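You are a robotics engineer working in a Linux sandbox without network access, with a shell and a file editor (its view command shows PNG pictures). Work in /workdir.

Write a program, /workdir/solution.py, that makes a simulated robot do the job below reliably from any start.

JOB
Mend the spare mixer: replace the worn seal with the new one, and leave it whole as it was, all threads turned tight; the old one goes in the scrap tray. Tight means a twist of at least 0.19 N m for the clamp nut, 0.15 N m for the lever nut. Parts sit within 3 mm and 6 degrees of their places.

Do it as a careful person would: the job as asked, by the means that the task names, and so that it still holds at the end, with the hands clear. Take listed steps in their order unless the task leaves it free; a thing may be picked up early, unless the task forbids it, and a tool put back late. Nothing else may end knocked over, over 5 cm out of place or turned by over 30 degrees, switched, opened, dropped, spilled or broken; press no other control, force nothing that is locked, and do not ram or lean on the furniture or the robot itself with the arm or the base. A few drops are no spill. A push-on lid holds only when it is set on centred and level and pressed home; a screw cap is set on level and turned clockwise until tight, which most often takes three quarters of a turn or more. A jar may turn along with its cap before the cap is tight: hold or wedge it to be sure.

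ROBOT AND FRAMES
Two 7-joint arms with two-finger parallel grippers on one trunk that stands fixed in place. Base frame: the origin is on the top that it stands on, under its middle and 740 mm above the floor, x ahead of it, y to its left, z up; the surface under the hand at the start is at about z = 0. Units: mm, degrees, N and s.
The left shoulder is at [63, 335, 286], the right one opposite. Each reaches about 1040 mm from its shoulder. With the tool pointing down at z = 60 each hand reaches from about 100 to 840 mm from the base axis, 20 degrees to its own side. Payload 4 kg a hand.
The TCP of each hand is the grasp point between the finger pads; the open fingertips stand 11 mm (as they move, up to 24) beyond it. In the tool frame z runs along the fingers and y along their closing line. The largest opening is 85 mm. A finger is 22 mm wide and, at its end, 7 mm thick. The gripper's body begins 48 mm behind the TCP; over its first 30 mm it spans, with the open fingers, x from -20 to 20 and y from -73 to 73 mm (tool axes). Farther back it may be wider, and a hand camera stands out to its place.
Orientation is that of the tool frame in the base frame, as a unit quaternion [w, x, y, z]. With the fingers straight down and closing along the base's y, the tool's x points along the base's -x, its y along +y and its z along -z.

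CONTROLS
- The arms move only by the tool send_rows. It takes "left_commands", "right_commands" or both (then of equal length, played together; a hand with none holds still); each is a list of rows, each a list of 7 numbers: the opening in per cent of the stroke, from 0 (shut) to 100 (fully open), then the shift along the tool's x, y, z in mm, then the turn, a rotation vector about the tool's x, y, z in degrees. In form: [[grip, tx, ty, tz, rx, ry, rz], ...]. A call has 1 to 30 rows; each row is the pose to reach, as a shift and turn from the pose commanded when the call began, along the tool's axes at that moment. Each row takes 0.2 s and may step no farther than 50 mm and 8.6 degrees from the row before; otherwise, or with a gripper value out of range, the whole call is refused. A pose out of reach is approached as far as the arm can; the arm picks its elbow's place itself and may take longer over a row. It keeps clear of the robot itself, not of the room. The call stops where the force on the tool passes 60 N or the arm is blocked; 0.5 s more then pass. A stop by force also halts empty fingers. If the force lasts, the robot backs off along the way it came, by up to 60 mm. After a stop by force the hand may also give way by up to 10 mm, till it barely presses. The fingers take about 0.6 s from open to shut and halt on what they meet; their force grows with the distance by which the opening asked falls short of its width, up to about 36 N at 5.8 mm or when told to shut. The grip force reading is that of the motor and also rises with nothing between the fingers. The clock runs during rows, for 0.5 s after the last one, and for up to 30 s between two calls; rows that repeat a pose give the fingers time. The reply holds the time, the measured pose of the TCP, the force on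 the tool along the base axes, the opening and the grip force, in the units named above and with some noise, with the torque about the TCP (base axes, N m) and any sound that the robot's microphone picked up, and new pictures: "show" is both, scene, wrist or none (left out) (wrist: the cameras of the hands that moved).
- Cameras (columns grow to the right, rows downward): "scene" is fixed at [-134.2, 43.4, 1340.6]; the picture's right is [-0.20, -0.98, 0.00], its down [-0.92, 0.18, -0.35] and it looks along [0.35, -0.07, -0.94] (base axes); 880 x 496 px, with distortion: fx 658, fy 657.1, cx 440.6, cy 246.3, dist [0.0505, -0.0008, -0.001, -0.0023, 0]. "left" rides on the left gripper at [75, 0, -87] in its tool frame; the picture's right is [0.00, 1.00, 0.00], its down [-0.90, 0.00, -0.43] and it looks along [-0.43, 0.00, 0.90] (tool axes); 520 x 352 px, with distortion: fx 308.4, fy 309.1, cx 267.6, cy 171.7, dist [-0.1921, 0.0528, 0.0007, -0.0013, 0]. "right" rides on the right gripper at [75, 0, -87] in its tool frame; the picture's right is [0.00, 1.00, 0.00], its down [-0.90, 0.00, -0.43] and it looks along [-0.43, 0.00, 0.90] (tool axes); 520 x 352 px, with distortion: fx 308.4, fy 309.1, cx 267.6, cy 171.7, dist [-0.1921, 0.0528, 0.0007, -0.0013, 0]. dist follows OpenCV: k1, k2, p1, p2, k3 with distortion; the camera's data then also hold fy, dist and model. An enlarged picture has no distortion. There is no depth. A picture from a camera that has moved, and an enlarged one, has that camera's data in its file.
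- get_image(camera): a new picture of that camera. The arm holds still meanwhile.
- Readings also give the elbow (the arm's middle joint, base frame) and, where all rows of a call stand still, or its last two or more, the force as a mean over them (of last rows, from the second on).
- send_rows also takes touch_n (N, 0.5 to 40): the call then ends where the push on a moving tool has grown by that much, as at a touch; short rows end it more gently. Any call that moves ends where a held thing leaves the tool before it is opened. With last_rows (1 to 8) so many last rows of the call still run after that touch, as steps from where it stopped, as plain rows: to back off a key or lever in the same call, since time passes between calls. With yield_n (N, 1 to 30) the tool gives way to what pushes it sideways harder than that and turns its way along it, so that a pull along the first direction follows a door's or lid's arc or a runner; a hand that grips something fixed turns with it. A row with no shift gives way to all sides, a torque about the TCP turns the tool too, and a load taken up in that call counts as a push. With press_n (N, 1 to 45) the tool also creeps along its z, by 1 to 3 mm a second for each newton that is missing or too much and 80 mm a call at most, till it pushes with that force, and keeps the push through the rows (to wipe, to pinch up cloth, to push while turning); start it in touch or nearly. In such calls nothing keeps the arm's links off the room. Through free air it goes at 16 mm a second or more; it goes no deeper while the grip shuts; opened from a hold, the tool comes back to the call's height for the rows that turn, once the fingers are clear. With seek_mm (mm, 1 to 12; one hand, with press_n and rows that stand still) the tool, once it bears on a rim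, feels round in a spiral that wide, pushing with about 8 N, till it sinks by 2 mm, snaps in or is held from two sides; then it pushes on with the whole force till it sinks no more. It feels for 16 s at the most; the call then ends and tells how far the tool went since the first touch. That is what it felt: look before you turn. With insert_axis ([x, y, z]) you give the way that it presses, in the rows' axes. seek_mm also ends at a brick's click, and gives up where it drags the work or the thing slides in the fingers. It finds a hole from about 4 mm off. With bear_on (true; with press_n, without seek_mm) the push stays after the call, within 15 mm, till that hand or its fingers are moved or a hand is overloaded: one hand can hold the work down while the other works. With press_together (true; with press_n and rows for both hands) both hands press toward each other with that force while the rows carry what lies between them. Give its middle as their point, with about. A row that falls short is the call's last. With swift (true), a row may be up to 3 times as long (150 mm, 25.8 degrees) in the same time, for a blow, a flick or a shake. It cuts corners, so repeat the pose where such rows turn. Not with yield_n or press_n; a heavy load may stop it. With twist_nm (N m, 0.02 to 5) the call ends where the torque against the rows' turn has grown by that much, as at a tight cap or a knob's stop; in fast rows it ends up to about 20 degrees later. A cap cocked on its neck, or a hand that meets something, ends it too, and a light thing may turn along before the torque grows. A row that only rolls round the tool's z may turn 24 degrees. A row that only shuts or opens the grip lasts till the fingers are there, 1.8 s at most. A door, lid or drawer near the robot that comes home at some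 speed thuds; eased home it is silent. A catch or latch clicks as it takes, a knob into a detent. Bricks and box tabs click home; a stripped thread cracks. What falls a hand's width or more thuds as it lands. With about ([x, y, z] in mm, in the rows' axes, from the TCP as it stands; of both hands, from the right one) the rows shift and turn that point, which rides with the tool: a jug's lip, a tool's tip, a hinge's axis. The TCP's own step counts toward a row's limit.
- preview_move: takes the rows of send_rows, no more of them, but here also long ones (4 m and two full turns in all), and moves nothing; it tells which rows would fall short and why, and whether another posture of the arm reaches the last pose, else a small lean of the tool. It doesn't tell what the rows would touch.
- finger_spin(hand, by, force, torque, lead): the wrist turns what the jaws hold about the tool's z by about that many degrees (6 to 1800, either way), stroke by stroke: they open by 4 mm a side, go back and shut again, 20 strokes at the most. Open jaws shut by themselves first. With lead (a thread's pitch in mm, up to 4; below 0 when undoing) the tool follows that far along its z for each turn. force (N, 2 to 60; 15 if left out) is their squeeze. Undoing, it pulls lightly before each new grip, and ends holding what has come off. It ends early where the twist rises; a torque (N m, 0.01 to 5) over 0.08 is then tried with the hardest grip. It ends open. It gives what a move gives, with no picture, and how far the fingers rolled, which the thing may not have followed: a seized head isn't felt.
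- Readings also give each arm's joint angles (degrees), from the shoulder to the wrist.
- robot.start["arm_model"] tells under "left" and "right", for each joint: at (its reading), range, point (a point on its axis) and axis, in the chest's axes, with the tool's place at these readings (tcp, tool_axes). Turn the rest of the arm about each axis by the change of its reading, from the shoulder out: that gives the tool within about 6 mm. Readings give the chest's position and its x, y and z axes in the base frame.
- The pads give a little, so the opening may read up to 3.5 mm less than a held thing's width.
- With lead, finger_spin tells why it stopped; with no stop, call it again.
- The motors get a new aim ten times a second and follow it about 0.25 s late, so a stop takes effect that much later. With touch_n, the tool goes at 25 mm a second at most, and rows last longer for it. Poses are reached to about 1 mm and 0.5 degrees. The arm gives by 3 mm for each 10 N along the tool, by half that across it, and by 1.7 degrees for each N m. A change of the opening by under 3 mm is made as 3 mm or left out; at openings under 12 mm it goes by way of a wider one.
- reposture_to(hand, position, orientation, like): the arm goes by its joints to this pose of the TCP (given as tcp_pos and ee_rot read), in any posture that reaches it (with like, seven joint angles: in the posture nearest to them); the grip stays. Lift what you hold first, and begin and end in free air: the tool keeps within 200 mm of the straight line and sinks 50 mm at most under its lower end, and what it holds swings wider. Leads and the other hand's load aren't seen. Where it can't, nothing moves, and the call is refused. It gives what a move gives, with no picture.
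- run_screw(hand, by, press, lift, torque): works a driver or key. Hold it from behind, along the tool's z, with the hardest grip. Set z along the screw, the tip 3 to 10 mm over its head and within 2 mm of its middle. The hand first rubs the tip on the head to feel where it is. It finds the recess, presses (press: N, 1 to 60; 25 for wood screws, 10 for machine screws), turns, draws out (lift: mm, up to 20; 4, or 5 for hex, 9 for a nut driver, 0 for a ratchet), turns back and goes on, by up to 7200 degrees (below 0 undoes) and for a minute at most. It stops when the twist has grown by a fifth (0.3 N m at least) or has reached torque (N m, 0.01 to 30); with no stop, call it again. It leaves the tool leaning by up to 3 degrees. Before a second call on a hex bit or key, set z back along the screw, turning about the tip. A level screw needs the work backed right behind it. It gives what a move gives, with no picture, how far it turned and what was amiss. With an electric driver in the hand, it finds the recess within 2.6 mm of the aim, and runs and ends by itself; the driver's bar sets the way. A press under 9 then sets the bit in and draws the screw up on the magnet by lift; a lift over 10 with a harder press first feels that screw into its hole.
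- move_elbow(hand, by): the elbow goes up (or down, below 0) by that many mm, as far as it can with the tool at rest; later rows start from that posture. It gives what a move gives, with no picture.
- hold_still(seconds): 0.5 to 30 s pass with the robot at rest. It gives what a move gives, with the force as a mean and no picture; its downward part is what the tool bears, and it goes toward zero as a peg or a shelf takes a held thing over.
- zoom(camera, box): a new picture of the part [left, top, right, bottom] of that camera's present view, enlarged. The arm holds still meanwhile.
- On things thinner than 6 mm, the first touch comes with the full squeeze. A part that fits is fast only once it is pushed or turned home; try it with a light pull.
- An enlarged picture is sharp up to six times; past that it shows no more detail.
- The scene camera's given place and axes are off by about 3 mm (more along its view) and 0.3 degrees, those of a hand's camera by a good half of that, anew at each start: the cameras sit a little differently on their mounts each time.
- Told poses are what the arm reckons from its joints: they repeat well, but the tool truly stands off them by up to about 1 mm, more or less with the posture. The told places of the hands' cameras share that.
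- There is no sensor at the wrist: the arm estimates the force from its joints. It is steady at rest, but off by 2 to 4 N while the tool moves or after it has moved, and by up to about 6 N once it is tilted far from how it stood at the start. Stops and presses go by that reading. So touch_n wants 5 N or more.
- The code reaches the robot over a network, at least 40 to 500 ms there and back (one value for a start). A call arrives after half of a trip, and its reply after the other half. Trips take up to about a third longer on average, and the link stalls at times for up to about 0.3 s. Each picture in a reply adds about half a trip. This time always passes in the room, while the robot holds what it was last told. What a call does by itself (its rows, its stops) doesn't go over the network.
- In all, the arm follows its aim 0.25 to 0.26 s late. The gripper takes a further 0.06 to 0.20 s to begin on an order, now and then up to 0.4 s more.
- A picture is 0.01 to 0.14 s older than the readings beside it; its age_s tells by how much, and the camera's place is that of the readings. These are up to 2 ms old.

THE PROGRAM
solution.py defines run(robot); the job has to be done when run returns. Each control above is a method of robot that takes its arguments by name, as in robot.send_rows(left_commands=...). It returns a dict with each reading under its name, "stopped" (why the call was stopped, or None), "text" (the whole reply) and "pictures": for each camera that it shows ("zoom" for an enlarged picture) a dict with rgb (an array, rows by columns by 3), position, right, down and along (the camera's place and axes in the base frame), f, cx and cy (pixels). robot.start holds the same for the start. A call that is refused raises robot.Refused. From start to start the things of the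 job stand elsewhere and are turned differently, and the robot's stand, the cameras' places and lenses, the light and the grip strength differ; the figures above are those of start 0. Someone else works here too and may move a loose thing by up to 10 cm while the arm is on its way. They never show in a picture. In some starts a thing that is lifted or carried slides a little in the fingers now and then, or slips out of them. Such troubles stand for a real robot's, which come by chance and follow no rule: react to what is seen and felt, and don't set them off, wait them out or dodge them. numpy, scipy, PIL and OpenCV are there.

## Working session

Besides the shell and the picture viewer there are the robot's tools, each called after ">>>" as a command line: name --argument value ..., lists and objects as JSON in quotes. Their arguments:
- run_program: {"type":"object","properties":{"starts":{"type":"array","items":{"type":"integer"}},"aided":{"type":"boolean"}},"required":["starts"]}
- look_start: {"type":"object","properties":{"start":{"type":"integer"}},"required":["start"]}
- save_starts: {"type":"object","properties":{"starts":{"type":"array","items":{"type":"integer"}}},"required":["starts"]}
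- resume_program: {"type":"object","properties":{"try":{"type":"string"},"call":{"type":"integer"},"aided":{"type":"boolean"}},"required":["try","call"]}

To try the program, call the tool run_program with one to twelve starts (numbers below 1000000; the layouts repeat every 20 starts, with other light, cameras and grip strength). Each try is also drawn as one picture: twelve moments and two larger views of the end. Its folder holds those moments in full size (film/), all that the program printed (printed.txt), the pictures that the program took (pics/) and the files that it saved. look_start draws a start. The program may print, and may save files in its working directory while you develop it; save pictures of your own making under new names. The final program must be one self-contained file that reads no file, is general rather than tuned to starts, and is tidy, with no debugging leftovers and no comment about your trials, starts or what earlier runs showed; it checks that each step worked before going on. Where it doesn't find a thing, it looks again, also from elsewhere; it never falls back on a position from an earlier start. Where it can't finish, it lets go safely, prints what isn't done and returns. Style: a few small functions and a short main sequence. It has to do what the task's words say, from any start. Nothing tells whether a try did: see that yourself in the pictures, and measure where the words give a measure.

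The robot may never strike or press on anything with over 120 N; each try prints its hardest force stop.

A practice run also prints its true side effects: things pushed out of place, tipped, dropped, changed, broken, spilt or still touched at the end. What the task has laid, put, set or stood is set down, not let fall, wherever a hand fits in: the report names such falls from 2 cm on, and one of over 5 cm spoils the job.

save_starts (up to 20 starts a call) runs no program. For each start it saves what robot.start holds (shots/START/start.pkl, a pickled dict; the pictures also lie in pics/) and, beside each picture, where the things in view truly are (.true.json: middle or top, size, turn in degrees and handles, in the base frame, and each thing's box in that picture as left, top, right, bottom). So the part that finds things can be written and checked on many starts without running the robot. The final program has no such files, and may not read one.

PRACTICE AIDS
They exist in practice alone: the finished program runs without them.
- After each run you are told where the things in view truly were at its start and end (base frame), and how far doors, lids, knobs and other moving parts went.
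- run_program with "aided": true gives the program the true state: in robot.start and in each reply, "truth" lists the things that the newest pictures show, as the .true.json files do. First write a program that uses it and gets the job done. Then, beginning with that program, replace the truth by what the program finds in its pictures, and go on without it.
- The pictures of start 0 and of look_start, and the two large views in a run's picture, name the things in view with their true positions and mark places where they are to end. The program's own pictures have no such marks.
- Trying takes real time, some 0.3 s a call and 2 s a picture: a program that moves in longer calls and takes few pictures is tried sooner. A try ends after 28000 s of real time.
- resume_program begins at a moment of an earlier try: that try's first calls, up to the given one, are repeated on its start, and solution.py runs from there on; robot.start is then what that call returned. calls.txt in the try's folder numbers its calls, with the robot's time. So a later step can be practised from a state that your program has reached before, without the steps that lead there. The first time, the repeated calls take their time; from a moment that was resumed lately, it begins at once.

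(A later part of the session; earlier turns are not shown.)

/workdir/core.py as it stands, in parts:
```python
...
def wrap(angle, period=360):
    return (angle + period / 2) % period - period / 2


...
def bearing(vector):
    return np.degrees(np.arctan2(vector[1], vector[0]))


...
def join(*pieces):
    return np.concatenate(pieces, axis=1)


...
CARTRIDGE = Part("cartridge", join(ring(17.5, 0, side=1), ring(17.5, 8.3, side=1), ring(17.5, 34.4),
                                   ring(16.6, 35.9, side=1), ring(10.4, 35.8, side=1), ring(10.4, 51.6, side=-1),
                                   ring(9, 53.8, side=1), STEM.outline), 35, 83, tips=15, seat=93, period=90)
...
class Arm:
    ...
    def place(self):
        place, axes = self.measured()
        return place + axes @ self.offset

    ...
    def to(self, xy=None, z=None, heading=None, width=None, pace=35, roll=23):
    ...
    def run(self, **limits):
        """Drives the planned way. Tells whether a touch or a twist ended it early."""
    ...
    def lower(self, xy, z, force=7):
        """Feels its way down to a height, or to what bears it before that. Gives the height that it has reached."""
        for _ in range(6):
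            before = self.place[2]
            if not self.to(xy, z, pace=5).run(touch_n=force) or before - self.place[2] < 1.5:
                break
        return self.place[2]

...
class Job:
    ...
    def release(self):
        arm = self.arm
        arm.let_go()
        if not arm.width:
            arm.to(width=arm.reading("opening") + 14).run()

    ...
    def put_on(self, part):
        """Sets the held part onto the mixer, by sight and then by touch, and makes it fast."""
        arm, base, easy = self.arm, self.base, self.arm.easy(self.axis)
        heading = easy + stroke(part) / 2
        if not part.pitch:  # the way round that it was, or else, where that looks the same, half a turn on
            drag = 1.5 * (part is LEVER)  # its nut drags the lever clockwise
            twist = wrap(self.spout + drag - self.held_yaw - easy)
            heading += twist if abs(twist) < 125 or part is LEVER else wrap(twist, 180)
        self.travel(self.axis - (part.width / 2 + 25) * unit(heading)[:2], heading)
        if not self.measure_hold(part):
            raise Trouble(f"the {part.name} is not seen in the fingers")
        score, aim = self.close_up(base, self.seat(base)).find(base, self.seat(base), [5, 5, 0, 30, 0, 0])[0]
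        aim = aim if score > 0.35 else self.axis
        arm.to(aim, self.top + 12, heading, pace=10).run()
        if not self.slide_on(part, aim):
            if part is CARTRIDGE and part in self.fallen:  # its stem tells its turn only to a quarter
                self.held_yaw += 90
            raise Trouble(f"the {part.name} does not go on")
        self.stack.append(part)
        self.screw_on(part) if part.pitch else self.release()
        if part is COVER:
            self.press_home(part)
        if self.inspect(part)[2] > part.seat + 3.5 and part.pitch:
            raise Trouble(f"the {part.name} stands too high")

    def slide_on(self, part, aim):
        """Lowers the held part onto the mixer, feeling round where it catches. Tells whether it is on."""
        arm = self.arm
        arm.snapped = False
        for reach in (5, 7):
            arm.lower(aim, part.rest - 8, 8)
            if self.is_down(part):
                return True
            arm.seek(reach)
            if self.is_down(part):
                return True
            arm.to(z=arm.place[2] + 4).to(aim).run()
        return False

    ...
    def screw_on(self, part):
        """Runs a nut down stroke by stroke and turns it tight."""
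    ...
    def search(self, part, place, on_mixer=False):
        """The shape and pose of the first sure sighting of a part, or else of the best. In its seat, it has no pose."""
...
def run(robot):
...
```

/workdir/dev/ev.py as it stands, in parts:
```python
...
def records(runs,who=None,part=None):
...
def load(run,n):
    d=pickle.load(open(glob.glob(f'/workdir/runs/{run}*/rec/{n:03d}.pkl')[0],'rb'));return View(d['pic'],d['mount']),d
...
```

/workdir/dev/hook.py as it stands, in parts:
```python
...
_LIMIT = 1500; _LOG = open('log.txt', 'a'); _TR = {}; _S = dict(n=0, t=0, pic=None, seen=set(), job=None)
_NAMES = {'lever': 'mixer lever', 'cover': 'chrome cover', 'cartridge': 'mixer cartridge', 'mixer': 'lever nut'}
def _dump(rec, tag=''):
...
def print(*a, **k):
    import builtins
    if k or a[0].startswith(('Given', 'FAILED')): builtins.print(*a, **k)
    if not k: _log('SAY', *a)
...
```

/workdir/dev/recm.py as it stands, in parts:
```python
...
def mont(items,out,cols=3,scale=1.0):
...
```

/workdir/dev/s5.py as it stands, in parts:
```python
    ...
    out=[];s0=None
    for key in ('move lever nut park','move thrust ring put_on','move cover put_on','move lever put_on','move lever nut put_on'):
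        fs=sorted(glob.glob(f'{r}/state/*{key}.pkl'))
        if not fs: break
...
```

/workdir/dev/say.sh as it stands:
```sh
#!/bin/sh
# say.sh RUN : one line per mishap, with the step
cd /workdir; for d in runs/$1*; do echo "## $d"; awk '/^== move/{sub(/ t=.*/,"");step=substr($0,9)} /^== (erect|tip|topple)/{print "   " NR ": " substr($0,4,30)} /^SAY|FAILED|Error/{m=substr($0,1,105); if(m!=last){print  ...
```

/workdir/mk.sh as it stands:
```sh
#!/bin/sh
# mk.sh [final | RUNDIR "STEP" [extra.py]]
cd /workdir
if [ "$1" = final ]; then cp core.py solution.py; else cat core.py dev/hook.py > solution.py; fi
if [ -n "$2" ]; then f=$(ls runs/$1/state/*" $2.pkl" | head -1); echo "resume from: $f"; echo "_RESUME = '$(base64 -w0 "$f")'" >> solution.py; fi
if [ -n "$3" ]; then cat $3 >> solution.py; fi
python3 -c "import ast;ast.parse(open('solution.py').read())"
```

```bash
cd /workdir/dev; cat recm.py | head -20; python3 - <<'E'
from recm import mont
import cv2,json,numpy as np
R='/workdir/runs/034_start301/pics/'
ims=[]
for n in ['275_left','276_zoom','279_zoom','289_zoom','291_zoom','296_left','298_zoom','300_zoom','309_left','312_left','325_left','334_scene']:
    im=cv2.imread(R+n+'.png')[...,::-1];j=json.load(open(R+n+'.json'))
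    ims.append((cv2.resize(im,(520,352)),n+' '+str(np.round(j.get('position',[0,0,0])))))
mont(ims,'/tmp/m.png',4,0.85)
E
awk 'NR>=222 && NR<=241' ../runs/034_start301/calls.txt | xargs -d'\n'
```

```text
import sys,pickle,glob,numpy as np
from PIL import Image,ImageDraw
def mont(items,out,cols=3,scale=1.0):
    ims=[Image.fromarray(a) for a,_ in items]
    w=int(max(i.width for i in ims)*scale);h=int(max(i.height for i in ims)*scale)
    rows=(len(ims)+cols-1)//cols
    W=Image.new('RGB',(w*cols,h*rows))
    for k,(i,(_,t)) in enumerate(zip(ims,items)):
        i=i.resize((int(i.width*scale),int(i.height*scale)),Image.LANCZOS)
        ImageDraw.Draw(i).text((3,3),t,fill=(255,255,0))
        W.paste(i,(w*(k%cols),h*(k//cols)))
    W.save(out)
if __name__=='__main__':
    fs=sys.argv[4:]
    mont([(pickle.load(open(f,'rb'))['pic']['rgb'],f.split('/')[-1][:-4]) for f in fs],sys.argv[1],int(sys.argv[2]),float(sys.argv[3]))
222 463.2 s send_rows 223 466.8 s send_rows 224 468.5 s send_rows 225 472.2 s send_rows 226 472.3 s zoom 227 473.1 s zoom 228 475.0 s send_rows 229 476.9 s send_rows 230 478.0 s send_rows 231 479.3 s send_rows 232 481.1 s send_rows 233 482.6 s send_rows 234 482.7 s zoom 235 488.6 s send_rows 236 488.7 s get_image 237 489.4 s zoom 238 492.4 s send_rows 239 494.0 s send_rows 240 494.1 s zoom 241 495.1 s send_rows
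```

View /tmp/m.png

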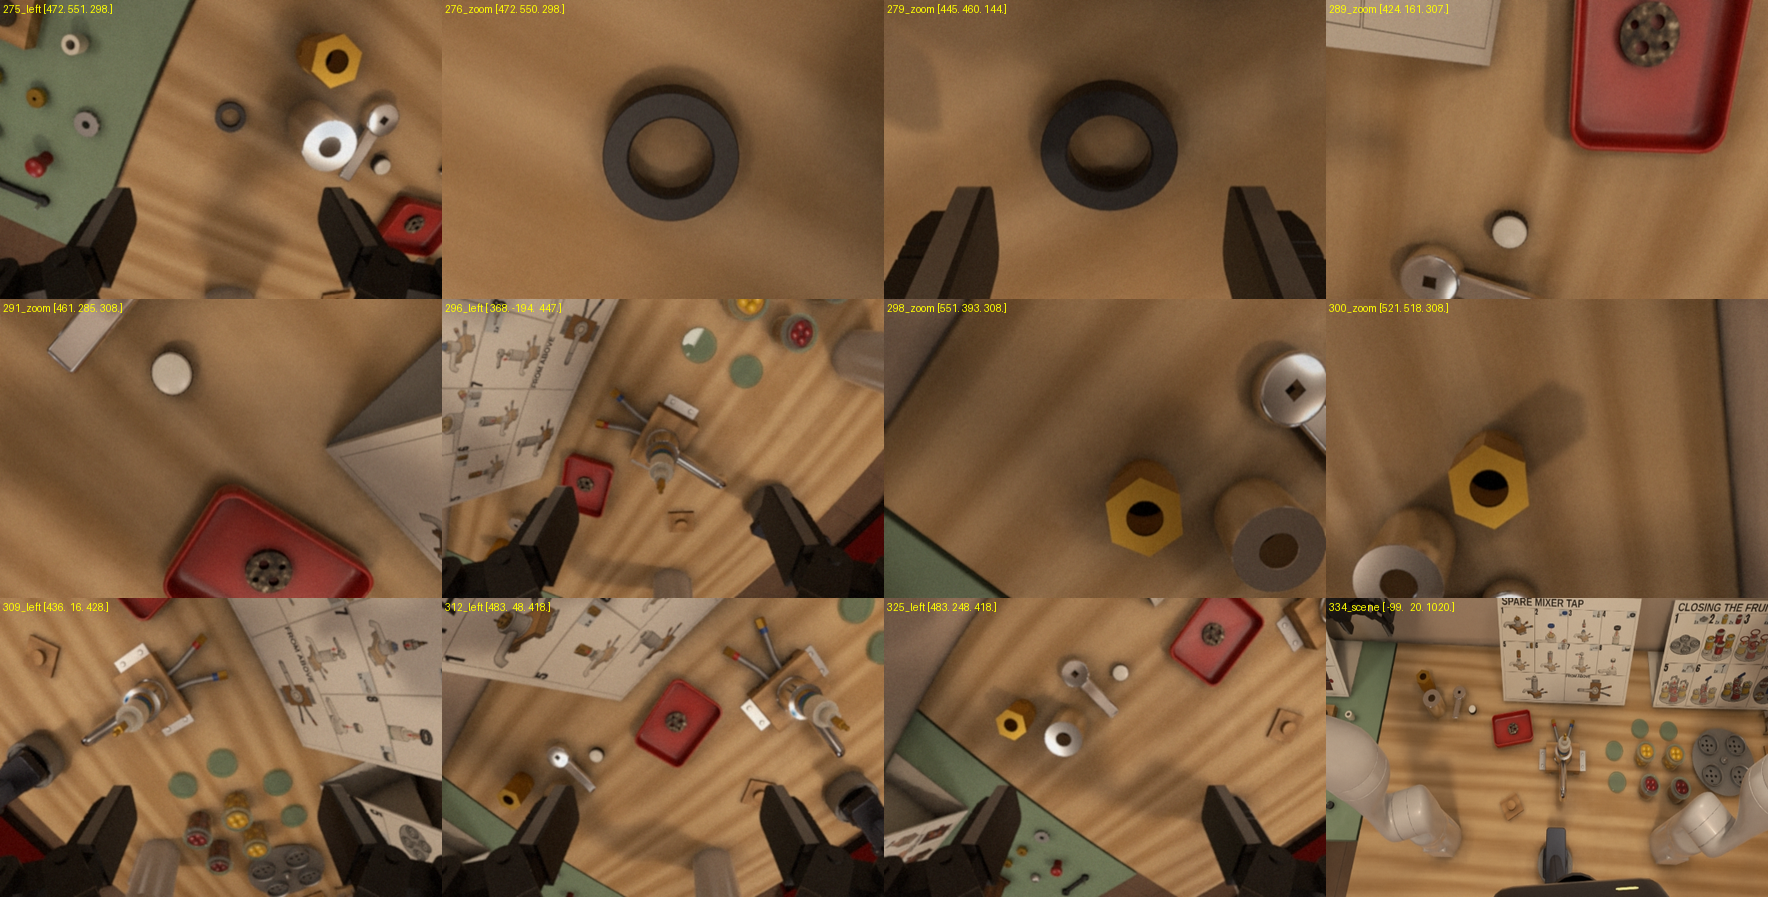

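```bash
cd /workdir/dev; cat > s11.py <<'E'
from ev import *
import zlib,re
rows=[]
for r in sorted(glob.glob('/workdir/runs/02[6-9]*')+glob.glob('/workdir/runs/030*')):
    def st(key):
        f=glob.glob(f'{r}/state/*{key}.pkl')
        return pickle.loads(zlib.decompress(open(f[0],'rb').read())) if f else None
    def yaw(s,n): return wrap(s['truth'][n]['yaw']+90)
    s=[st(k) for k in('move lever nut park','move cartridge park','move thrust ring put_on','move cover put_on','move lever nut put_on')]
    if any(x is None for x in s): continue
    L=open(r+'/log.txt').read()
    if re.search('recover (cartridge|lever t)',L): continue
    end=re.search(r"END .*'lever': array\(\[([^\]]*)\]",L);e=np.array(eval(end[1]))
    ax=np.array(s[0]['truth']['chrome cover']['centre'][:2])
    c='mixer cartridge'
    seg=L[L.index('== put_on cartridge'):L.index('== move thrust ring put_on')]
    stem=re.findall(r'measure_hold stem \[[^\]]*\] \[([^\]]*)\]',seg)
    lv=s[4]['truth']['mixer lever']
    rows.append([wrap(s[0]['job']['spout']-180),yaw(s[1],c),yaw(s[2],c),yaw(s[3],c),yaw(s[4],'mixer lever'),wrap(e[3]-180),*(e[:2]-ax)])
    print(r[-12:],np.array(rows[-1]))
print('spout, cart before, placed, clamped, lever placed, final, hub dx dy');print(np.mean(rows,0),np.std(rows,0))
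E
python3 s11.py
```

```text
026_start200 [ 0.2  3.   3.   3.   0.  -1.   1.5  0.4]
026_start201 [-0.5  1.   0.   0.   0.   0.   0.5  0. ]
026_start202 [-1.   3.  -1.  -1.  -1.  -1.   1.5  0.4]
026_start203 [-0.7  3.   2.   2.   1.  -1.   0.5  1.4]
026_start204 [-0.4  3.  -4.  -1.   0.  -1.   0.5  0.4]
026_start207 [-0.5  0.  -3.  -3.  -1.  -1.   0.5  0.4]
026_start208 [-0.4  1.  -1.  -1.  -1.   0.   0.5  1. ]
026_start209 [-0.9  2.  -2.  -2.   0.   1.   1.5  1.6]
028_start226 [-0.1  3.  -4.  -4.   1.   0.   0.5  1. ]
028_start229 [-0.5  1.  -4.   0.   0.  -3.   0.5  0.2]
029_start230 [-0.7  0.  -3.  -3.   1.  -3.   0.5  0.2]
030_start241 [ -0.3   3.  179.  179.    0.   -2.    0.5  -0.2]
030_start242 [-0.7  3.   3.   1.   1.  -2.   0.5  0.8]
030_start249 [-0.9  3.  -1.  -1.   1.  -1.   0.5 -0.6]
spout, cart before, placed, clamped, lever placed, final, hub dx dy
[-0.5  2.1 11.7 12.1  0.1 -1.1  0.7  0.5] [ 0.3  1.2 46.5 46.3  0.7  1.1  0.4  0.6]
```

```bash
cd /workdir; python3 - <<'E'
import glob,re,collections
C=collections.defaultdict(list)
for f in sorted(glob.glob('runs/02[6-9]*/log.txt')+glob.glob('runs/030*/log.txt')):
    L=open(f).read()
    for m in re.finditer(r'== put_on ([a-z ]+) t=.*?(?=\n== (move|back_off))',L,re.S):
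        C[m[1]].append((m[0].count('seek_mm'),'does not go on' in m[0],f[5:17]))
for k,v in C.items(): print(k,len(v),collections.Counter(x[:2] for x in v),[x[2] for x in v if x[0]>1])
E
cd dev; python3 - <<'E'
from ev import *
e=[]
for k in records('026,028,029,030',who=['measure_hold'],part=['stem']):
    t=k['truth'].get('mixer cartridge');p,H=k['hand']
    e.append((k['fits'][0][0],wrap(k['fits'][0][1][3]+bearing(H[:,0])-t['yaw'],90)))
e=np.array(e);print(len(e),e.mean(0),e.std(0),np.sort(e[:,1]))
E
```

```text
new seal 34 Counter({(0, False): 28, (1, False): 5, (2, True): 1}) ['029_start230']
cartridge 34 Counter({(0, False): 19, (1, False): 11, (2, True): 4}) ['026_start206', '028_start227', '029_start235', '030_start245']
thrust ring 29 Counter({(0, False): 29}) []
clamp nut 30 Counter({(0, False): 29, (1, False): 1}) []
cover 28 Counter({(0, False): 27, (1, False): 1}) []
lever 27 Counter({(0, False): 27}) []
lever nut 3 Counter({(0, False): 3}) []
97 [ 0.6 -0.2] [0.1 7.1] [-42.6 -42.  -26.   -4.7  -4.5  -4.2  -3.8  -3.7  -3.6  -3.5  -3.4  -3.1  -2.9  -2.5  -2.5  -2.4  -2.1  -2.1  -1.7  -1.4  -1.4  -1.3  -1.1  -0.9  -0.8  -0.7  -0.7  -0.6  -0.3  -0.3  -0.3  -0.1  -0.1
   0.    0.3   0.3   0.3   0.4   0.4   0.5   0.5   0.6   0.6   0.8   0.8   0.9   0.9   0.9   1.    1.1   1.1   1.1   1.1   1.2   1.3   1.3   1.4   1.4   1.5   1.6   1.8   2.    2.1   2.2   2.3   2.3
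   2.4   2.4   2.5   2.6   2.6   2.7   2.7   2.7   2.8   2.9   3.    3.    3.1   3.2   3.2   3.3   3.3   3.4   3.8   3.8   3.9   3.9   4.4   4.5   4.6   4.7   5.    5.6   5.7   5.7   6.4]
```

```bash
cd /workdir/dev; python3 - <<'E'
from recm import mont
import cv2,json,numpy as np,glob,os
for run in('034_start303','034_start307'):
    R=f'/workdir/runs/{run}/';print(run,[l.split()[3] for l in open(R+'calls.txt') if len(l.split())>3].count('zoom'))
    print(' '.join(os.path.basename(f)[:-4] for f in sorted(glob.glob(R+'pics/*.png'))[-48:]))
E
```

```text
034_start303 67
242_zoom 246_zoom 252_zoom 253_zoom 261_zoom 263_left 264_zoom 267_zoom 270_left 271_zoom 274_zoom 282_zoom 283_zoom 290_zoom 293_left 294_zoom 297_zoom 303_zoom 304_zoom 340_zoom 342_left 343_zoom 346_zoom 352_zoom 353_zoom 364_zoom 366_left 367_zoom 370_zoom 376_zoom 377_zoom 381_zoom 384_zoom 387_zoom 389_zoom 394_zoom 402_left 403_zoom 406_zoom 412_zoom 413_zoom 420_zoom 422_left 423_zoom 426_zoom 433_zoom 434_zoom 481_zoom
034_start307 67
241_zoom 243_left 244_zoom 247_zoom 254_zoom 255_zoom 259_zoom 262_zoom 265_zoom 267_zoom 273_zoom 280_left 281_zoom 284_zoom 291_zoom 292_zoom 296_zoom 302_zoom 304_left 305_zoom 308_zoom 314_zoom 315_zoom 323_zoom 325_left 326_zoom 329_zoom 335_zoom 336_zoom 369_zoom 371_left 372_zoom 375_zoom 381_zoom 382_zoom 393_zoom 395_left 396_zoom 399_zoom 405_zoom 406_zoom 413_zoom 415_left 416_zoom 420_zoom 426_zoom 427_zoom 475_zoom
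```

```bash
cd /workdir; python3 - <<'E'
s=open('core.py').read()
def rep(a,b):
    global s
    assert s.count(a)==1,a
    s=s.replace(a,b)
rep('''        for reach in (5, 7):
            arm.lower(aim, part.rest - 8, 8)''','''        for reach, twist in ((5, 5), (7, -10), (7, 5)):
            arm.lower(aim, part.rest - 8, 8)''')
rep('''            arm.to(z=arm.place[2] + 4).to(aim).run()
''','''            arm.to(z=arm.place[2] + 4).to(aim, heading=arm.heading + twist * (part is CARTRIDGE)).run()
''')
rep('''        self.stack.append(part)
        self.screw_on(part) if part.pitch else self.release()
''','''        self.stack.append(part)
        if part is CARTRIDGE:  # take up its play, since the nuts drag it and the lever clockwise
            arm.to(heading=arm.heading + 7, roll=1.5).run(twist_nm=0.4)
        self.screw_on(part) if part.pitch else self.release()
''')
open('core.py','w').write(s)
E
./mk.sh; cd dev; timeout 500 python3 mock.py 1 2>&1 | tail -3; grep -c . /tmp/mock/log.txt; grep -E "^(FAILED|Traceback|SAY)" /tmp/mock/log.txt | cut -c1-90
```

```text
445
```

>>> run_program --starts '[310,311,312,313,314,315,316,317,318,319]' --aided true

```text
start 310: the program ran to its end; ended at 857 s after 394 calls; force stops 0; side effects: none; picture: runs/035_start310/film.png
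truly, at the start (base frame, mm): new seal middle [253.0, -171.0, 22.0], turned -67.0 degrees; mixer lever middle [346.0, -220.0, 162.0], turned -90.0 degrees; chrome cover middle [379.0, -220.0, 111.0], turned -90.0 degrees; lever nut middle [379.0, -220.0, 174.0], turned -90.0 degrees; scrap tray top [449.0, -43.0, 4.0], turned -102.0 degrees; scrap tray middle [449.0, -43.0, 13.0], turned -102.0 degrees; yellow plum jar middle [389.0, -480.0, 35.0], turned -90.0 degrees; cherry jar middle [299.0, -485.0, 35.0], turned -90.0 degrees; spare mixer leaflet middle [641.0, -236.0, 133.0], turned -93.0 degrees; yellow plum jar middle [384.0, -570.0, 35.0], turned -90.0 degrees; cherry jar middle [294.0, -575.0, 35.0], turned -90.0 degrees; glass lid middle [319.0, -395.0, 7.0], turned -90.0 degrees; glass lid middle [409.0, -390.0, 7.0], turned -90.0 degrees; glass lid middle [479.0, -480.0, 7.0], turned -90.0 degrees; glass lid middle [474.0, -575.0, 7.0], turned -90.0 degrees
truly, at the end (base frame, mm): mixer lever middle [347.0, -219.0, 162.0], turned -91.0 degrees; chrome cover middle [379.0, -220.0, 111.0], turned -91.0 degrees; lever nut middle [380.0, -219.0, 174.0], turned 111.0 degrees; worn seal middle [452.0, -45.0, 8.0], turned -41.0 degrees; scrap tray top [449.0, -43.0, 4.0], turned -102.0 degrees; seal stand middle [254.0, -170.0, 9.0], turned 113.0 degrees; spare mixer leaflet middle [641.0, -236.0, 133.0], turned -93.0 degrees; cherry jar middle [294.0, -575.0, 35.0], turned -90.0 degrees; glass lid middle [409.0, -390.0, 7.0], turned -90.0 degrees; yellow plum jar middle [384.0, -570.0, 35.0], turned -90.0 degrees; glass lid middle [319.0, -395.0, 7.0], turned -90.0 degrees; scrap tray middle [449.0, -43.0, 13.0], turned -102.0 degrees; cherry jar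 middle [299.0, -485.0, 35.0], turned -90.0 degrees; yellow plum jar middle [389.0, -480.0, 35.0], turned -90.0 degrees; preserving rack middle [389.0, -740.0, 15.0], turned -90.0 degrees; glass lid middle [474.0, -575.0, 7.0], turned -90.0 degrees

start 311: the program ran to its end; ended at 792 s after 398 calls; force stops 0; side effects: none; picture: runs/035_start311/film.png
truly, at the start (base frame, mm): new seal middle [122.0, -59.0, 22.0], turned -87.0 degrees; mixer lever middle [246.0, -120.0, 162.0], turned -90.0 degrees; chrome cover middle [279.0, -120.0, 111.0], turned -90.0 degrees; lever nut middle [279.0, -120.0, 174.0], turned -90.0 degrees; scrap tray top [331.0, 75.0, 4.0], turned -88.0 degrees; spare mixer leaflet middle [533.0, -148.0, 133.0], turned -89.0 degrees; yellow plum jar middle [289.0, -380.0, 35.0], turned -90.0 degrees; scrap tray middle [331.0, 75.0, 13.0], turned -88.0 degrees; glass lid middle [309.0, -290.0, 7.0], turned -90.0 degrees; glass lid middle [379.0, -380.0, 7.0], turned -90.0 degrees; glass lid middle [219.0, -295.0, 7.0], turned -90.0 degrees; cherry jar middle [199.0, -385.0, 35.0], turned -90.0 degrees; yellow plum jar middle [284.0, -470.0, 35.0], turned -90.0 degrees; glass lid middle [374.0, -475.0, 7.0], turned -90.0 degrees; cherry jar middle [194.0, -475.0, 35.0], turned -90.0 degrees
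truly, at the end (base frame, mm): mixer lever middle [247.0, -119.0, 162.0], turned -90.0 degrees; chrome cover middle [279.0, -120.0, 111.0], turned -90.0 degrees; lever nut middle [280.0, -119.0, 174.0], turned 92.0 degrees; worn seal middle [335.0, 75.0, 8.0], turned -21.0 degrees; scrap tray top [331.0, 75.0, 4.0], turned -88.0 degrees; spare mixer leaflet middle [533.0, -148.0, 133.0], turned -89.0 degrees; seal stand middle [123.0, -59.0, 9.0], turned 93.0 degrees; glass lid middle [309.0, -290.0, 7.0], turned -90.0 degrees; glass lid middle [219.0, -295.0, 7.0], turned -90.0 degrees; preserving rack middle [289.0, -640.0, 15.0], turned -90.0 degrees; scrap tray middle [331.0, 75.0, 13.0], turned -88.0 degrees; yellow plum jar middle [284.0, -470.0, 35.0], turned -90.0 degrees; preserving leaflet middle [546.0, -640.0, 133.0], turned -90.0 degrees; yellow plum jar middle [289.0, -380.0, 35.0], turned -90.0 degrees; cherry jar middle [194.0, -475.0, 35.0], turned -90.0 degrees; cherry jar middle [199.0, -385.0, 35.0], turned -90.0 degrees

start 312: the program ran to its end; ended at 765 s after 393 calls; force stops 0; side effects: none; picture: runs/035_start312/film.png
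truly, at the start (base frame, mm): new seal middle [217.0, -35.0, 22.0], turned -81.0 degrees; mixer lever middle [346.0, -120.0, 162.0], turned -90.0 degrees; chrome cover middle [379.0, -120.0, 111.0], turned -90.0 degrees; lever nut middle [379.0, -120.0, 174.0], turned -90.0 degrees; scrap tray top [448.0, 119.0, 4.0], turned -68.0 degrees; scrap tray middle [448.0, 119.0, 13.0], turned -68.0 degrees; cherry jar middle [299.0, -385.0, 35.0], turned -90.0 degrees; glass lid middle [319.0, -295.0, 7.0], turned -90.0 degrees
truly, at the end (base frame, mm): mixer cartridge middle [379.0, -119.0, 135.0], turned -92.0 degrees; mixer lever middle [346.0, -118.0, 162.0], turned -92.0 degrees; chrome cover middle [379.0, -120.0, 111.0], turned -90.0 degrees; lever nut middle [379.0, -119.0, 174.0], turned 107.0 degrees; worn seal middle [452.0, 120.0, 8.0], turned -12.0 degrees; scrap tray top [448.0, 118.0, 4.0], turned -68.0 degrees; spare mixer leaflet middle [641.0, -81.0, 133.0], turned -93.0 degrees; glass lid middle [409.0, -290.0, 7.0], turned -90.0 degrees; glass lid middle [319.0, -295.0, 7.0], turned -90.0 degrees; seal stand middle [217.0, -34.0, 9.0], turned 99.0 degrees; cherry jar middle [294.0, -475.0, 35.0], turned -90.0 degrees; preserving rack middle [389.0, -640.0, 15.0], turned -90.0 degrees; yellow plum jar middle [384.0, -470.0, 35.0], turned -90.0 degrees; yellow plum jar middle [389.0, -380.0, 35.0], turned -90.0 degrees; scrap tray middle [448.0, 118.0, 13.0], turned -68.0 degrees; cherry jar middle [299.0, -385.0, 35.0], turned -90.0 degrees

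start 313: the program ran to its end; ended at 863 s after 392 calls; force stops 0; side effects: none; picture: runs/035_start313/film.png
truly, at the start (base frame, mm): new seal middle [235.0, 108.0, 22.0], turned -110.0 degrees; mixer lever middle [246.0, -70.0, 162.0], turned -90.0 degrees; chrome cover middle [279.0, -70.0, 111.0], turned -90.0 degrees; lever nut middle [279.0, -70.0, 174.0], turned -90.0 degrees; scrap tray top [363.0, 102.0, 4.0], turned -84.0 degrees; spare mixer leaflet middle [543.0, -45.0, 133.0], turned -89.0 degrees; glass lid middle [309.0, -240.0, 7.0], turned -90.0 degrees; yellow plum jar middle [289.0, -330.0, 35.0], turned -90.0 degrees; scrap tray middle [363.0, 102.0, 13.0], turned -84.0 degrees; glass lid middle [219.0, -245.0, 7.0], turned -90.0 degrees; glass lid middle [379.0, -330.0, 7.0], turned -90.0 degrees; seal stand middle [235.0, 108.0, 9.0], turned 70.0 degrees; cherry jar middle [199.0, -335.0, 35.0], turned -90.0 degrees; yellow plum jar middle [284.0, -420.0, 35.0], turned -90.0 degrees
truly, at the end (base frame, mm): mixer lever middle [246.0, -69.0, 162.0], turned -91.0 degrees; chrome cover middle [279.0, -70.0, 111.0], turned -90.0 degrees; lever nut middle [279.0, -69.0, 174.0], turned 114.0 degrees; worn seal middle [367.0, 103.0, 8.0], turned -21.0 degrees; scrap tray top [363.0, 102.0, 4.0], turned -84.0 degrees; spare mixer leaflet middle [543.0, -45.0, 133.0], turned -89.0 degrees; glass lid middle [309.0, -240.0, 7.0], turned -90.0 degrees; glass lid middle [219.0, -245.0, 7.0], turned -90.0 degrees; seal stand middle [235.0, 108.0, 9.0], turned 70.0 degrees; scrap tray middle [363.0, 102.0, 13.0], turned -84.0 degrees; preserving rack middle [289.0, -590.0, 15.0], turned -90.0 degrees; preserving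 leaflet middle [546.0, -590.0, 133.0], turned -90.0 degrees; yellow plum jar middle [289.0, -330.0, 35.0], turned -90.0 degrees; cherry jar middle [199.0, -335.0, 35.0], turned -90.0 degrees; yellow plum jar middle [284.0, -420.0, 35.0], turned -90.0 degrees; cherry jar middle [194.0, -425.0, 35.0], turned -90.0 degrees

start 314: the program ran to its end; ended at 841 s after 392 calls; force stops 0; side effects: none; picture: runs/035_start314/film.png
truly, at the start (base frame, mm): new seal middle [303.0, 46.0, 22.0], turned -127.0 degrees; mixer lever middle [346.0, -70.0, 162.0], turned -90.0 degrees; chrome cover middle [379.0, -70.0, 111.0], turned -90.0 degrees; lever nut middle [379.0, -70.0, 174.0], turned -90.0 degrees; scrap tray top [461.0, 96.0, 4.0], turned -97.0 degrees; yellow plum jar middle [389.0, -330.0, 35.0], turned -90.0 degrees; glass lid middle [409.0, -240.0, 7.0], turned -90.0 degrees; cherry jar middle [299.0, -335.0, 35.0], turned -90.0 degrees; glass lid middle [319.0, -245.0, 7.0], turned -90.0 degrees; spare mixer leaflet middle [646.0, -127.0, 133.0], turned -91.0 degrees; glass lid middle [479.0, -330.0, 7.0], turned -90.0 degrees; yellow plum jar middle [384.0, -420.0, 35.0], turned -90.0 degrees; cherry jar middle [294.0, -425.0, 35.0], turned -90.0 degrees; glass lid middle [474.0, -425.0, 7.0], turned -90.0 degrees
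truly, at the end (base frame, mm): mixer lever middle [346.0, -69.0, 162.0], turned -90.0 degrees; chrome cover middle [379.0, -70.0, 111.0], turned -89.0 degrees; lever nut middle [379.0, -69.0, 174.0], turned 136.0 degrees; worn seal middle [462.0, 96.0, 8.0], turned -44.0 degrees; scrap tray top [462.0, 96.0, 4.0], turned -97.0 degrees; seal stand middle [303.0, 47.0, 9.0], turned 53.0 degrees; glass lid middle [409.0, -240.0, 7.0], turned -90.0 degrees; spare mixer leaflet middle [646.0, -127.0, 133.0], turned -91.0 degrees; glass lid middle [319.0, -245.0, 7.0], turned -90.0 degrees; scrap tray middle [462.0, 96.0, 13.0], turned -97.0 degrees; preserving rack middle [389.0, -590.0, 15.0], turned -90.0 degrees; yellow plum jar middle [389.0, -330.0, 35.0], turned -90.0 degrees; cherry jar middle [294.0, -425.0, 35.0], turned -90.0 degrees; cherry jar middle [299.0, -335.0, 35.0], turned -90.0 degrees; yellow plum jar middle [384.0, -420.0, 35.0], turned -90.0 degrees; glass lid middle [479.0, -330.0, 7.0], turned -90.0 degrees

start 315: the program ran to its end; ended at 884 s after 393 calls; force stops 0; side effects: none; picture: runs/035_start315/film.png
truly, at the start (base frame, mm): new seal middle [280.0, 62.0, 22.0], turned -126.0 degrees; mixer lever middle [346.0, -120.0, 162.0], turned -90.0 degrees; chrome cover middle [379.0, -120.0, 111.0], turned -90.0 degrees; lever nut middle [379.0, -120.0, 174.0], turned -90.0 degrees; scrap tray top [441.0, 117.0, 4.0], turned -108.0 degrees; glass lid middle [319.0, -295.0, 7.0], turned -90.0 degrees; cherry jar middle [299.0, -385.0, 35.0], turned -90.0 degrees; scrap tray middle [441.0, 117.0, 13.0], turned -108.0 degrees; yellow plum jar middle [389.0, -380.0, 35.0], turned -90.0 degrees; seal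 stand middle [280.0, 62.0, 9.0], turned 54.0 degrees; glass lid middle [409.0, -290.0, 7.0], turned -90.0 degrees
truly, at the end (base frame, mm): mixer cartridge middle [379.0, -121.0, 135.0], turned -93.0 degrees; mixer lever middle [346.0, -119.0, 162.0], turned -93.0 degrees; chrome cover middle [379.0, -120.0, 111.0], turned -90.0 degrees; lever nut middle [379.0, -121.0, 174.0], turned 93.0 degrees; worn seal middle [441.0, 116.0, 8.0], turned -50.0 degrees; scrap tray top [441.0, 117.0, 4.0], turned -108.0 degrees; spare mixer leaflet middle [639.0, -133.0, 133.0], turned -89.0 degrees; glass lid middle [409.0, -290.0, 7.0], turned -90.0 degrees; glass lid middle [319.0, -295.0, 7.0], turned -90.0 degrees; cherry jar middle [294.0, -475.0, 35.0], turned -90.0 degrees; seal stand middle [280.0, 62.0, 9.0], turned 54.0 degrees; preserving rack middle [389.0, -640.0, 15.0], turned -90.0 degrees; yellow plum jar middle [389.0, -380.0, 35.0], turned -90.0 degrees; yellow plum jar middle [384.0, -470.0, 35.0], turned -90.0 degrees; cherry jar middle [299.0, -385.0, 35.0], turned -90.0 degrees; scrap tray middle [441.0, 117.0, 13.0], turned -108.0 degrees

start 316: the program ran to its end; ended at 864 s after 386 calls; force stops 0; side effects: none; picture: runs/035_start316/film.png
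truly, at the start (base frame, mm): new seal middle [243.0, 73.0, 22.0], turned -56.0 degrees; mixer lever middle [346.0, -20.0, 162.0], turned -90.0 degrees; chrome cover middle [379.0, -20.0, 111.0], turned -90.0 degrees; lever nut middle [379.0, -20.0, 174.0], turned -90.0 degrees; scrap tray top [438.0, 214.0, 4.0], turned -73.0 degrees; yellow plum jar middle [389.0, -280.0, 35.0], turned -90.0 degrees; glass lid middle [409.0, -190.0, 7.0], turned -90.0 degrees; spare mixer leaflet middle [637.0, -20.0, 133.0], turned -92.0 degrees; glass lid middle [319.0, -195.0, 7.0], turned -90.0 degrees; cherry jar middle [299.0, -285.0, 35.0], turned -90.0 degrees; glass lid middle [479.0, -280.0, 7.0], turned -90.0 degrees; yellow plum jar middle [384.0, -370.0, 35.0], turned -90.0 degrees; scrap tray middle [438.0, 214.0, 13.0], turned -73.0 degrees; cherry jar middle [294.0, -375.0, 35.0], turned -90.0 degrees; glass lid middle [474.0, -375.0, 7.0], turned -90.0 degrees; seal stand middle [243.0, 73.0, 9.0], turned 124.0 degrees
truly, at the end (base frame, mm): mixer cartridge middle [379.0, -20.0, 135.0], turned -92.0 degrees; mixer lever middle [346.0, -18.0, 162.0], turned -92.0 degrees; chrome cover middle [379.0, -20.0, 111.0], turned -90.0 degrees; lever nut middle [379.0, -20.0, 174.0], turned 105.0 degrees; worn seal middle [441.0, 214.0, 8.0], turned -32.0 degrees; scrap tray top [438.0, 214.0, 4.0], turned -73.0 degrees; spare mixer leaflet middle [637.0, -20.0, 133.0], turned -92.0 degrees; seal stand middle [243.0, 73.0, 9.0], turned 124.0 degrees; glass lid middle [409.0, -190.0, 7.0], turned -90.0 degrees; glass lid middle [319.0, -195.0, 7.0], turned -90.0 degrees; yellow plum jar middle [389.0, -280.0, 35.0], turned -90.0 degrees; preserving rack middle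 [389.0, -540.0, 15.0], turned -90.0 degrees; scrap tray middle [438.0, 214.0, 13.0], turned -73.0 degrees; cherry jar middle [299.0, -285.0, 35.0], turned -90.0 degrees; glass lid middle [479.0, -280.0, 7.0], turned -90.0 degrees; cherry jar middle [294.0, -375.0, 35.0], turned -90.0 degrees

start 317: the program ran to its end; ended at 888 s after 422 calls; force stops 0; side effects: none; picture: runs/035_start317/film.png
truly, at the start (base frame, mm): new seal middle [117.0, 22.0, 22.0], turned -115.0 degrees; mixer lever middle [246.0, -20.0, 162.0], turned -90.0 degrees; chrome cover middle [279.0, -20.0, 111.0], turned -90.0 degrees; lever nut middle [279.0, -20.0, 174.0], turned -90.0 degrees; scrap tray top [349.0, 108.0, 4.0], turned -122.0 degrees; spare mixer leaflet middle [546.0, -20.0, 133.0], turned -90.0 degrees; yellow plum jar middle [289.0, -280.0, 35.0], turned -90.0 degrees; glass lid middle [309.0, -190.0, 7.0], turned -90.0 degrees; glass lid middle [379.0, -280.0, 7.0], turned -90.0 degrees; scrap tray middle [349.0, 108.0, 13.0], turned -122.0 degrees; yellow plum jar middle [284.0, -370.0, 35.0], turned -90.0 degrees; glass lid middle [219.0, -195.0, 7.0], turned -90.0 degrees; glass lid middle [374.0, -375.0, 7.0], turned -90.0 degrees; cherry jar middle [199.0, -285.0, 35.0], turned -90.0 degrees
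truly, at the end (base frame, mm): mixer lever middle [247.0, -19.0, 162.0], turned -90.0 degrees; chrome cover middle [279.0, -20.0, 111.0], turned -90.0 degrees; lever nut middle [280.0, -19.0, 174.0], turned 37.0 degrees; worn seal middle [349.0, 109.0, 8.0], turned -62.0 degrees; scrap tray top [349.0, 108.0, 4.0], turned -122.0 degrees; scrap tray middle [349.0, 108.0, 13.0], turned -122.0 degrees; spare mixer leaflet middle [546.0, -20.0, 133.0], turned -90.0 degrees; glass lid middle [309.0, -190.0, 7.0], turned -90.0 degrees; seal stand middle [117.0, 23.0, 9.0], turned 65.0 degrees; glass lid middle [219.0, -195.0, 7.0], turned -90.0 degrees; preserving rack middle [289.0, -540.0, 15.0], turned -90.0 degrees; yellow plum jar middle [289.0, -280.0, 35.0], turned -90.0 degrees; preserving leaflet middle [546.0, -540.0, 133.0], turned -90.0 degrees; cherry jar middle [199.0, -285.0, 35.0], turned -90.0 degrees; glass lid middle [379.0, -280.0, 7.0], turned -90.0 degrees; yellow plum jar middle [284.0, -370.0, 35.0], turned -90.0 degrees

start 318: the program ran to its end; ended at 791 s after 392 calls; force stops 0; side effects: none; picture: runs/035_start318/film.png
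truly, at the start (base frame, mm): new seal middle [126.0, 17.0, 22.0], turned -116.0 degrees; mixer lever middle [246.0, -70.0, 162.0], turned -90.0 degrees; chrome cover middle [279.0, -70.0, 111.0], turned -90.0 degrees; lever nut middle [279.0, -70.0, 174.0], turned -90.0 degrees; scrap tray top [356.0, 73.0, 4.0], turned -106.0 degrees; spare mixer leaflet middle [547.0, -61.0, 133.0], turned -89.0 degrees; scrap tray middle [356.0, 73.0, 13.0], turned -106.0 degrees; glass lid middle [309.0, -240.0, 7.0], turned -90.0 degrees; yellow plum jar middle [289.0, -330.0, 35.0], turned -90.0 degrees; glass lid middle [219.0, -245.0, 7.0], turned -90.0 degrees; cherry jar middle [199.0, -335.0, 35.0], turned -90.0 degrees; glass lid middle [379.0, -330.0, 7.0], turned -90.0 degrees
truly, at the end (base frame, mm): mixer lever middle [246.0, -67.0, 162.0], turned -93.0 degrees; chrome cover middle [279.0, -70.0, 111.0], turned -90.0 degrees; lever nut middle [279.0, -69.0, 174.0], turned 101.0 degrees; worn seal middle [360.0, 71.0, 8.0], turned -44.0 degrees; scrap tray top [356.0, 73.0, 4.0], turned -106.0 degrees; scrap tray middle [356.0, 73.0, 13.0], turned -106.0 degrees; spare mixer leaflet middle [547.0, -61.0, 133.0], turned -89.0 degrees; glass lid middle [309.0, -240.0, 7.0], turned -90.0 degrees; seal stand middle [126.0, 18.0, 9.0], turned 64.0 degrees; glass lid middle [219.0, -245.0, 7.0], turned -90.0 degrees; preserving rack middle [289.0, -590.0, 15.0], turned -90.0 degrees; preserving leaflet middle [546.0, -590.0, 133.0], turned -90.0 degrees; yellow plum jar middle [289.0, -330.0, 35.0], turned -90.0 degrees; cherry jar middle [199.0, -335.0, 35.0], turned -90.0 degrees; yellow plum jar middle [284.0, -420.0, 35.0], turned -90.0 degrees; cherry jar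 middle [194.0, -425.0, 35.0], turned -90.0 degrees

start 319: the program ran to its end; ended at 786 s after 393 calls; force stops 0; side effects: none; picture: runs/035_start319/film.png
truly, at the start (base frame, mm): new seal middle [195.0, -104.0, 22.0], turned -84.0 degrees; mixer lever middle [346.0, -220.0, 162.0], turned -90.0 degrees; chrome cover middle [379.0, -220.0, 111.0], turned -90.0 degrees; lever nut middle [379.0, -220.0, 174.0], turned -90.0 degrees; scrap tray top [473.0, -33.0, 4.0], turned -89.0 degrees; yellow plum jar middle [389.0, -480.0, 35.0], turned -90.0 degrees; cherry jar middle [299.0, -485.0, 35.0], turned -90.0 degrees; yellow plum jar middle [384.0, -570.0, 35.0], turned -90.0 degrees; cherry jar middle [294.0, -575.0, 35.0], turned -90.0 degrees; glass lid middle [409.0, -390.0, 7.0], turned -90.0 degrees; glass lid middle [479.0, -480.0, 7.0], turned -90.0 degrees; glass lid middle [319.0, -395.0, 7.0], turned -90.0 degrees; glass lid middle [474.0, -575.0, 7.0], turned -90.0 degrees; scrap tray middle [473.0, -33.0, 13.0], turned -89.0 degrees; spare mixer leaflet middle [637.0, -172.0, 133.0], turned -90.0 degrees
truly, at the end (base frame, mm): mixer cartridge middle [379.0, -220.0, 135.0], turned -91.0 degrees; mixer lever middle [345.0, -219.0, 162.0], turned -91.0 degrees; chrome cover middle [379.0, -220.0, 111.0], turned -90.0 degrees; lever nut middle [378.0, -220.0, 174.0], turned 107.0 degrees; worn seal middle [474.0, -34.0, 8.0], turned -28.0 degrees; scrap tray top [473.0, -34.0, 4.0], turned -89.0 degrees; cherry jar middle [294.0, -575.0, 35.0], turned -90.0 degrees; spare mixer leaflet middle [637.0, -172.0, 133.0], turned -90.0 degrees; glass lid middle [409.0, -390.0, 7.0], turned -90.0 degrees; yellow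 plum jar middle [384.0, -570.0, 35.0], turned -90.0 degrees; glass lid middle [319.0, -395.0, 7.0], turned -90.0 degrees; cherry jar middle [299.0, -485.0, 35.0], turned -90.0 degrees; scrap tray middle [473.0, -34.0, 13.0], turned -89.0 degrees; seal stand middle [194.0, -105.0, 9.0], turned 96.0 degrees; yellow plum jar middle [389.0, -480.0, 35.0], turned -90.0 degrees; preserving rack middle [389.0, -740.0, 15.0], turned -90.0 degrees
```

```bash
cd /workdir; cp core.py dev/core_035.py; dev/say.sh 035 | cut -c1-140 | grep -v "^##"; cd dev; sed -i "s#glob.glob('/workdir/runs/02\[6-9\]\*')+glob.glob('/workdir/runs/030\*')#glob.glob('/workdir/runs/'+sys.argv[1]+'*')#" s11.py; python3 s11.py 035; cd ..; grep -h "put_on l {'twist_nm'" runs/035*/log.txt | sed -e 's/ j=.*STOP.*/ STOP/' -e 's/ j=.*//' | cut -c1-140
```

```text
446: [lever nut put_on] the lever nut is no longer there
170: [thrust ring park] it slipped out of the fingers
035_start310 [-0.9  3.   4.   2.   2.  -1.   1.5  0.4]
035_start311 [  -0.6    4.  -176.  -177.     3.     0.     1.5    1. ]
035_start312 [-0.5  2.   4.   4.   2.  -2.   0.5  0.8]
035_start313 [-0.7  3.   4.   3.   1.  -1.   0.5  0.4]
035_start314 [-0.6  2.   4.   3.   2.   0.   0.5  1. ]
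035_start315 [-0.5  3.   4.   3.   2.  -3.   0.5 -0.8]
035_start316 [-0.7  1.   4.   4.   1.  -2.   0.5  0.8]
035_start317 [-0.4  4.   4.   3.   1.   0.   1.5  1. ]
035_start318 [-0.3  3.   4.   4.   3.  -3.   0.5  1.2]
035_start319 [-0.6  0.   4.   4.   2.  -1.  -0.5  0.4]
spout, cart before, placed, clamped, lever placed, final, hub dx dy
[ -0.6   2.5 -14.  -14.7   1.9  -1.3   0.7   0.6] [ 0.2  1.2 54.  54.1  0.7  1.1  0.6  0.5]
[220] t=489.7 put_on l {'twist_nm': 0.4} p=[378.1, -219.2, 130.9] F=[0.2, 0.9, -0.2] Mz=-0.18 w=34.9 gf=40.6 STOP
[219] t=434.1 put_on l {'twist_nm': 0.4} p=[279.1, -120.3, 130.8] F=[-1.0, 1.9, 0.6] Mz=0.05 w=34.6 gf=32.8 STOP
[219] t=424.7 put_on l {'twist_nm': 0.4} p=[377.2, -117.5, 130.9] F=[2.0, 0.5, 0.5] Mz=-0.42 w=34.8 gf=33.3
[219] t=484.5 put_on l {'twist_nm': 0.4} p=[279.0, -69.3, 131.3] F=[1.2, 1.0, -0.5] Mz=-0.18 w=34.3 gf=33.0
[219] t=472.4 put_on l {'twist_nm': 0.4} p=[377.1, -67.5, 131.8] F=[0.9, -0.4, -0.8] Mz=0.13 w=34.8 gf=25.8 STOP
[221] t=500.3 put_on l {'twist_nm': 0.4} p=[378.4, -118.3, 131.1] F=[-0.1, 1.5, 2.2] Mz=-0.16 w=34.8 gf=31.6 STOP
[217] t=486.3 put_on l {'twist_nm': 0.4} p=[376.6, -19.3, 131.2] F=[2.1, 2.2, -0.4] Mz=0.16 w=34.7 gf=44.7
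[248] t=516.4 put_on l {'twist_nm': 0.4} p=[278.1, -17.2, 130.3] F=[-5.7, 5.0, 4.4] Mz=-0.15 w=34.6 gf=33.3
[218] t=440.1 put_on l {'twist_nm': 0.4} p=[277.8, -68.1, 131.1] F=[0.5, -0.6, -1.7] Mz=-0.31 w=34.9 gf=39.4 STOP
[221] t=449.7 put_on l {'twist_nm': 0.4} p=[378.1, -217.9, 131.5] F=[-0.5, 0.6, -0.3] Mz=-0.07 w=34.8 gf=38.6 STOP
```

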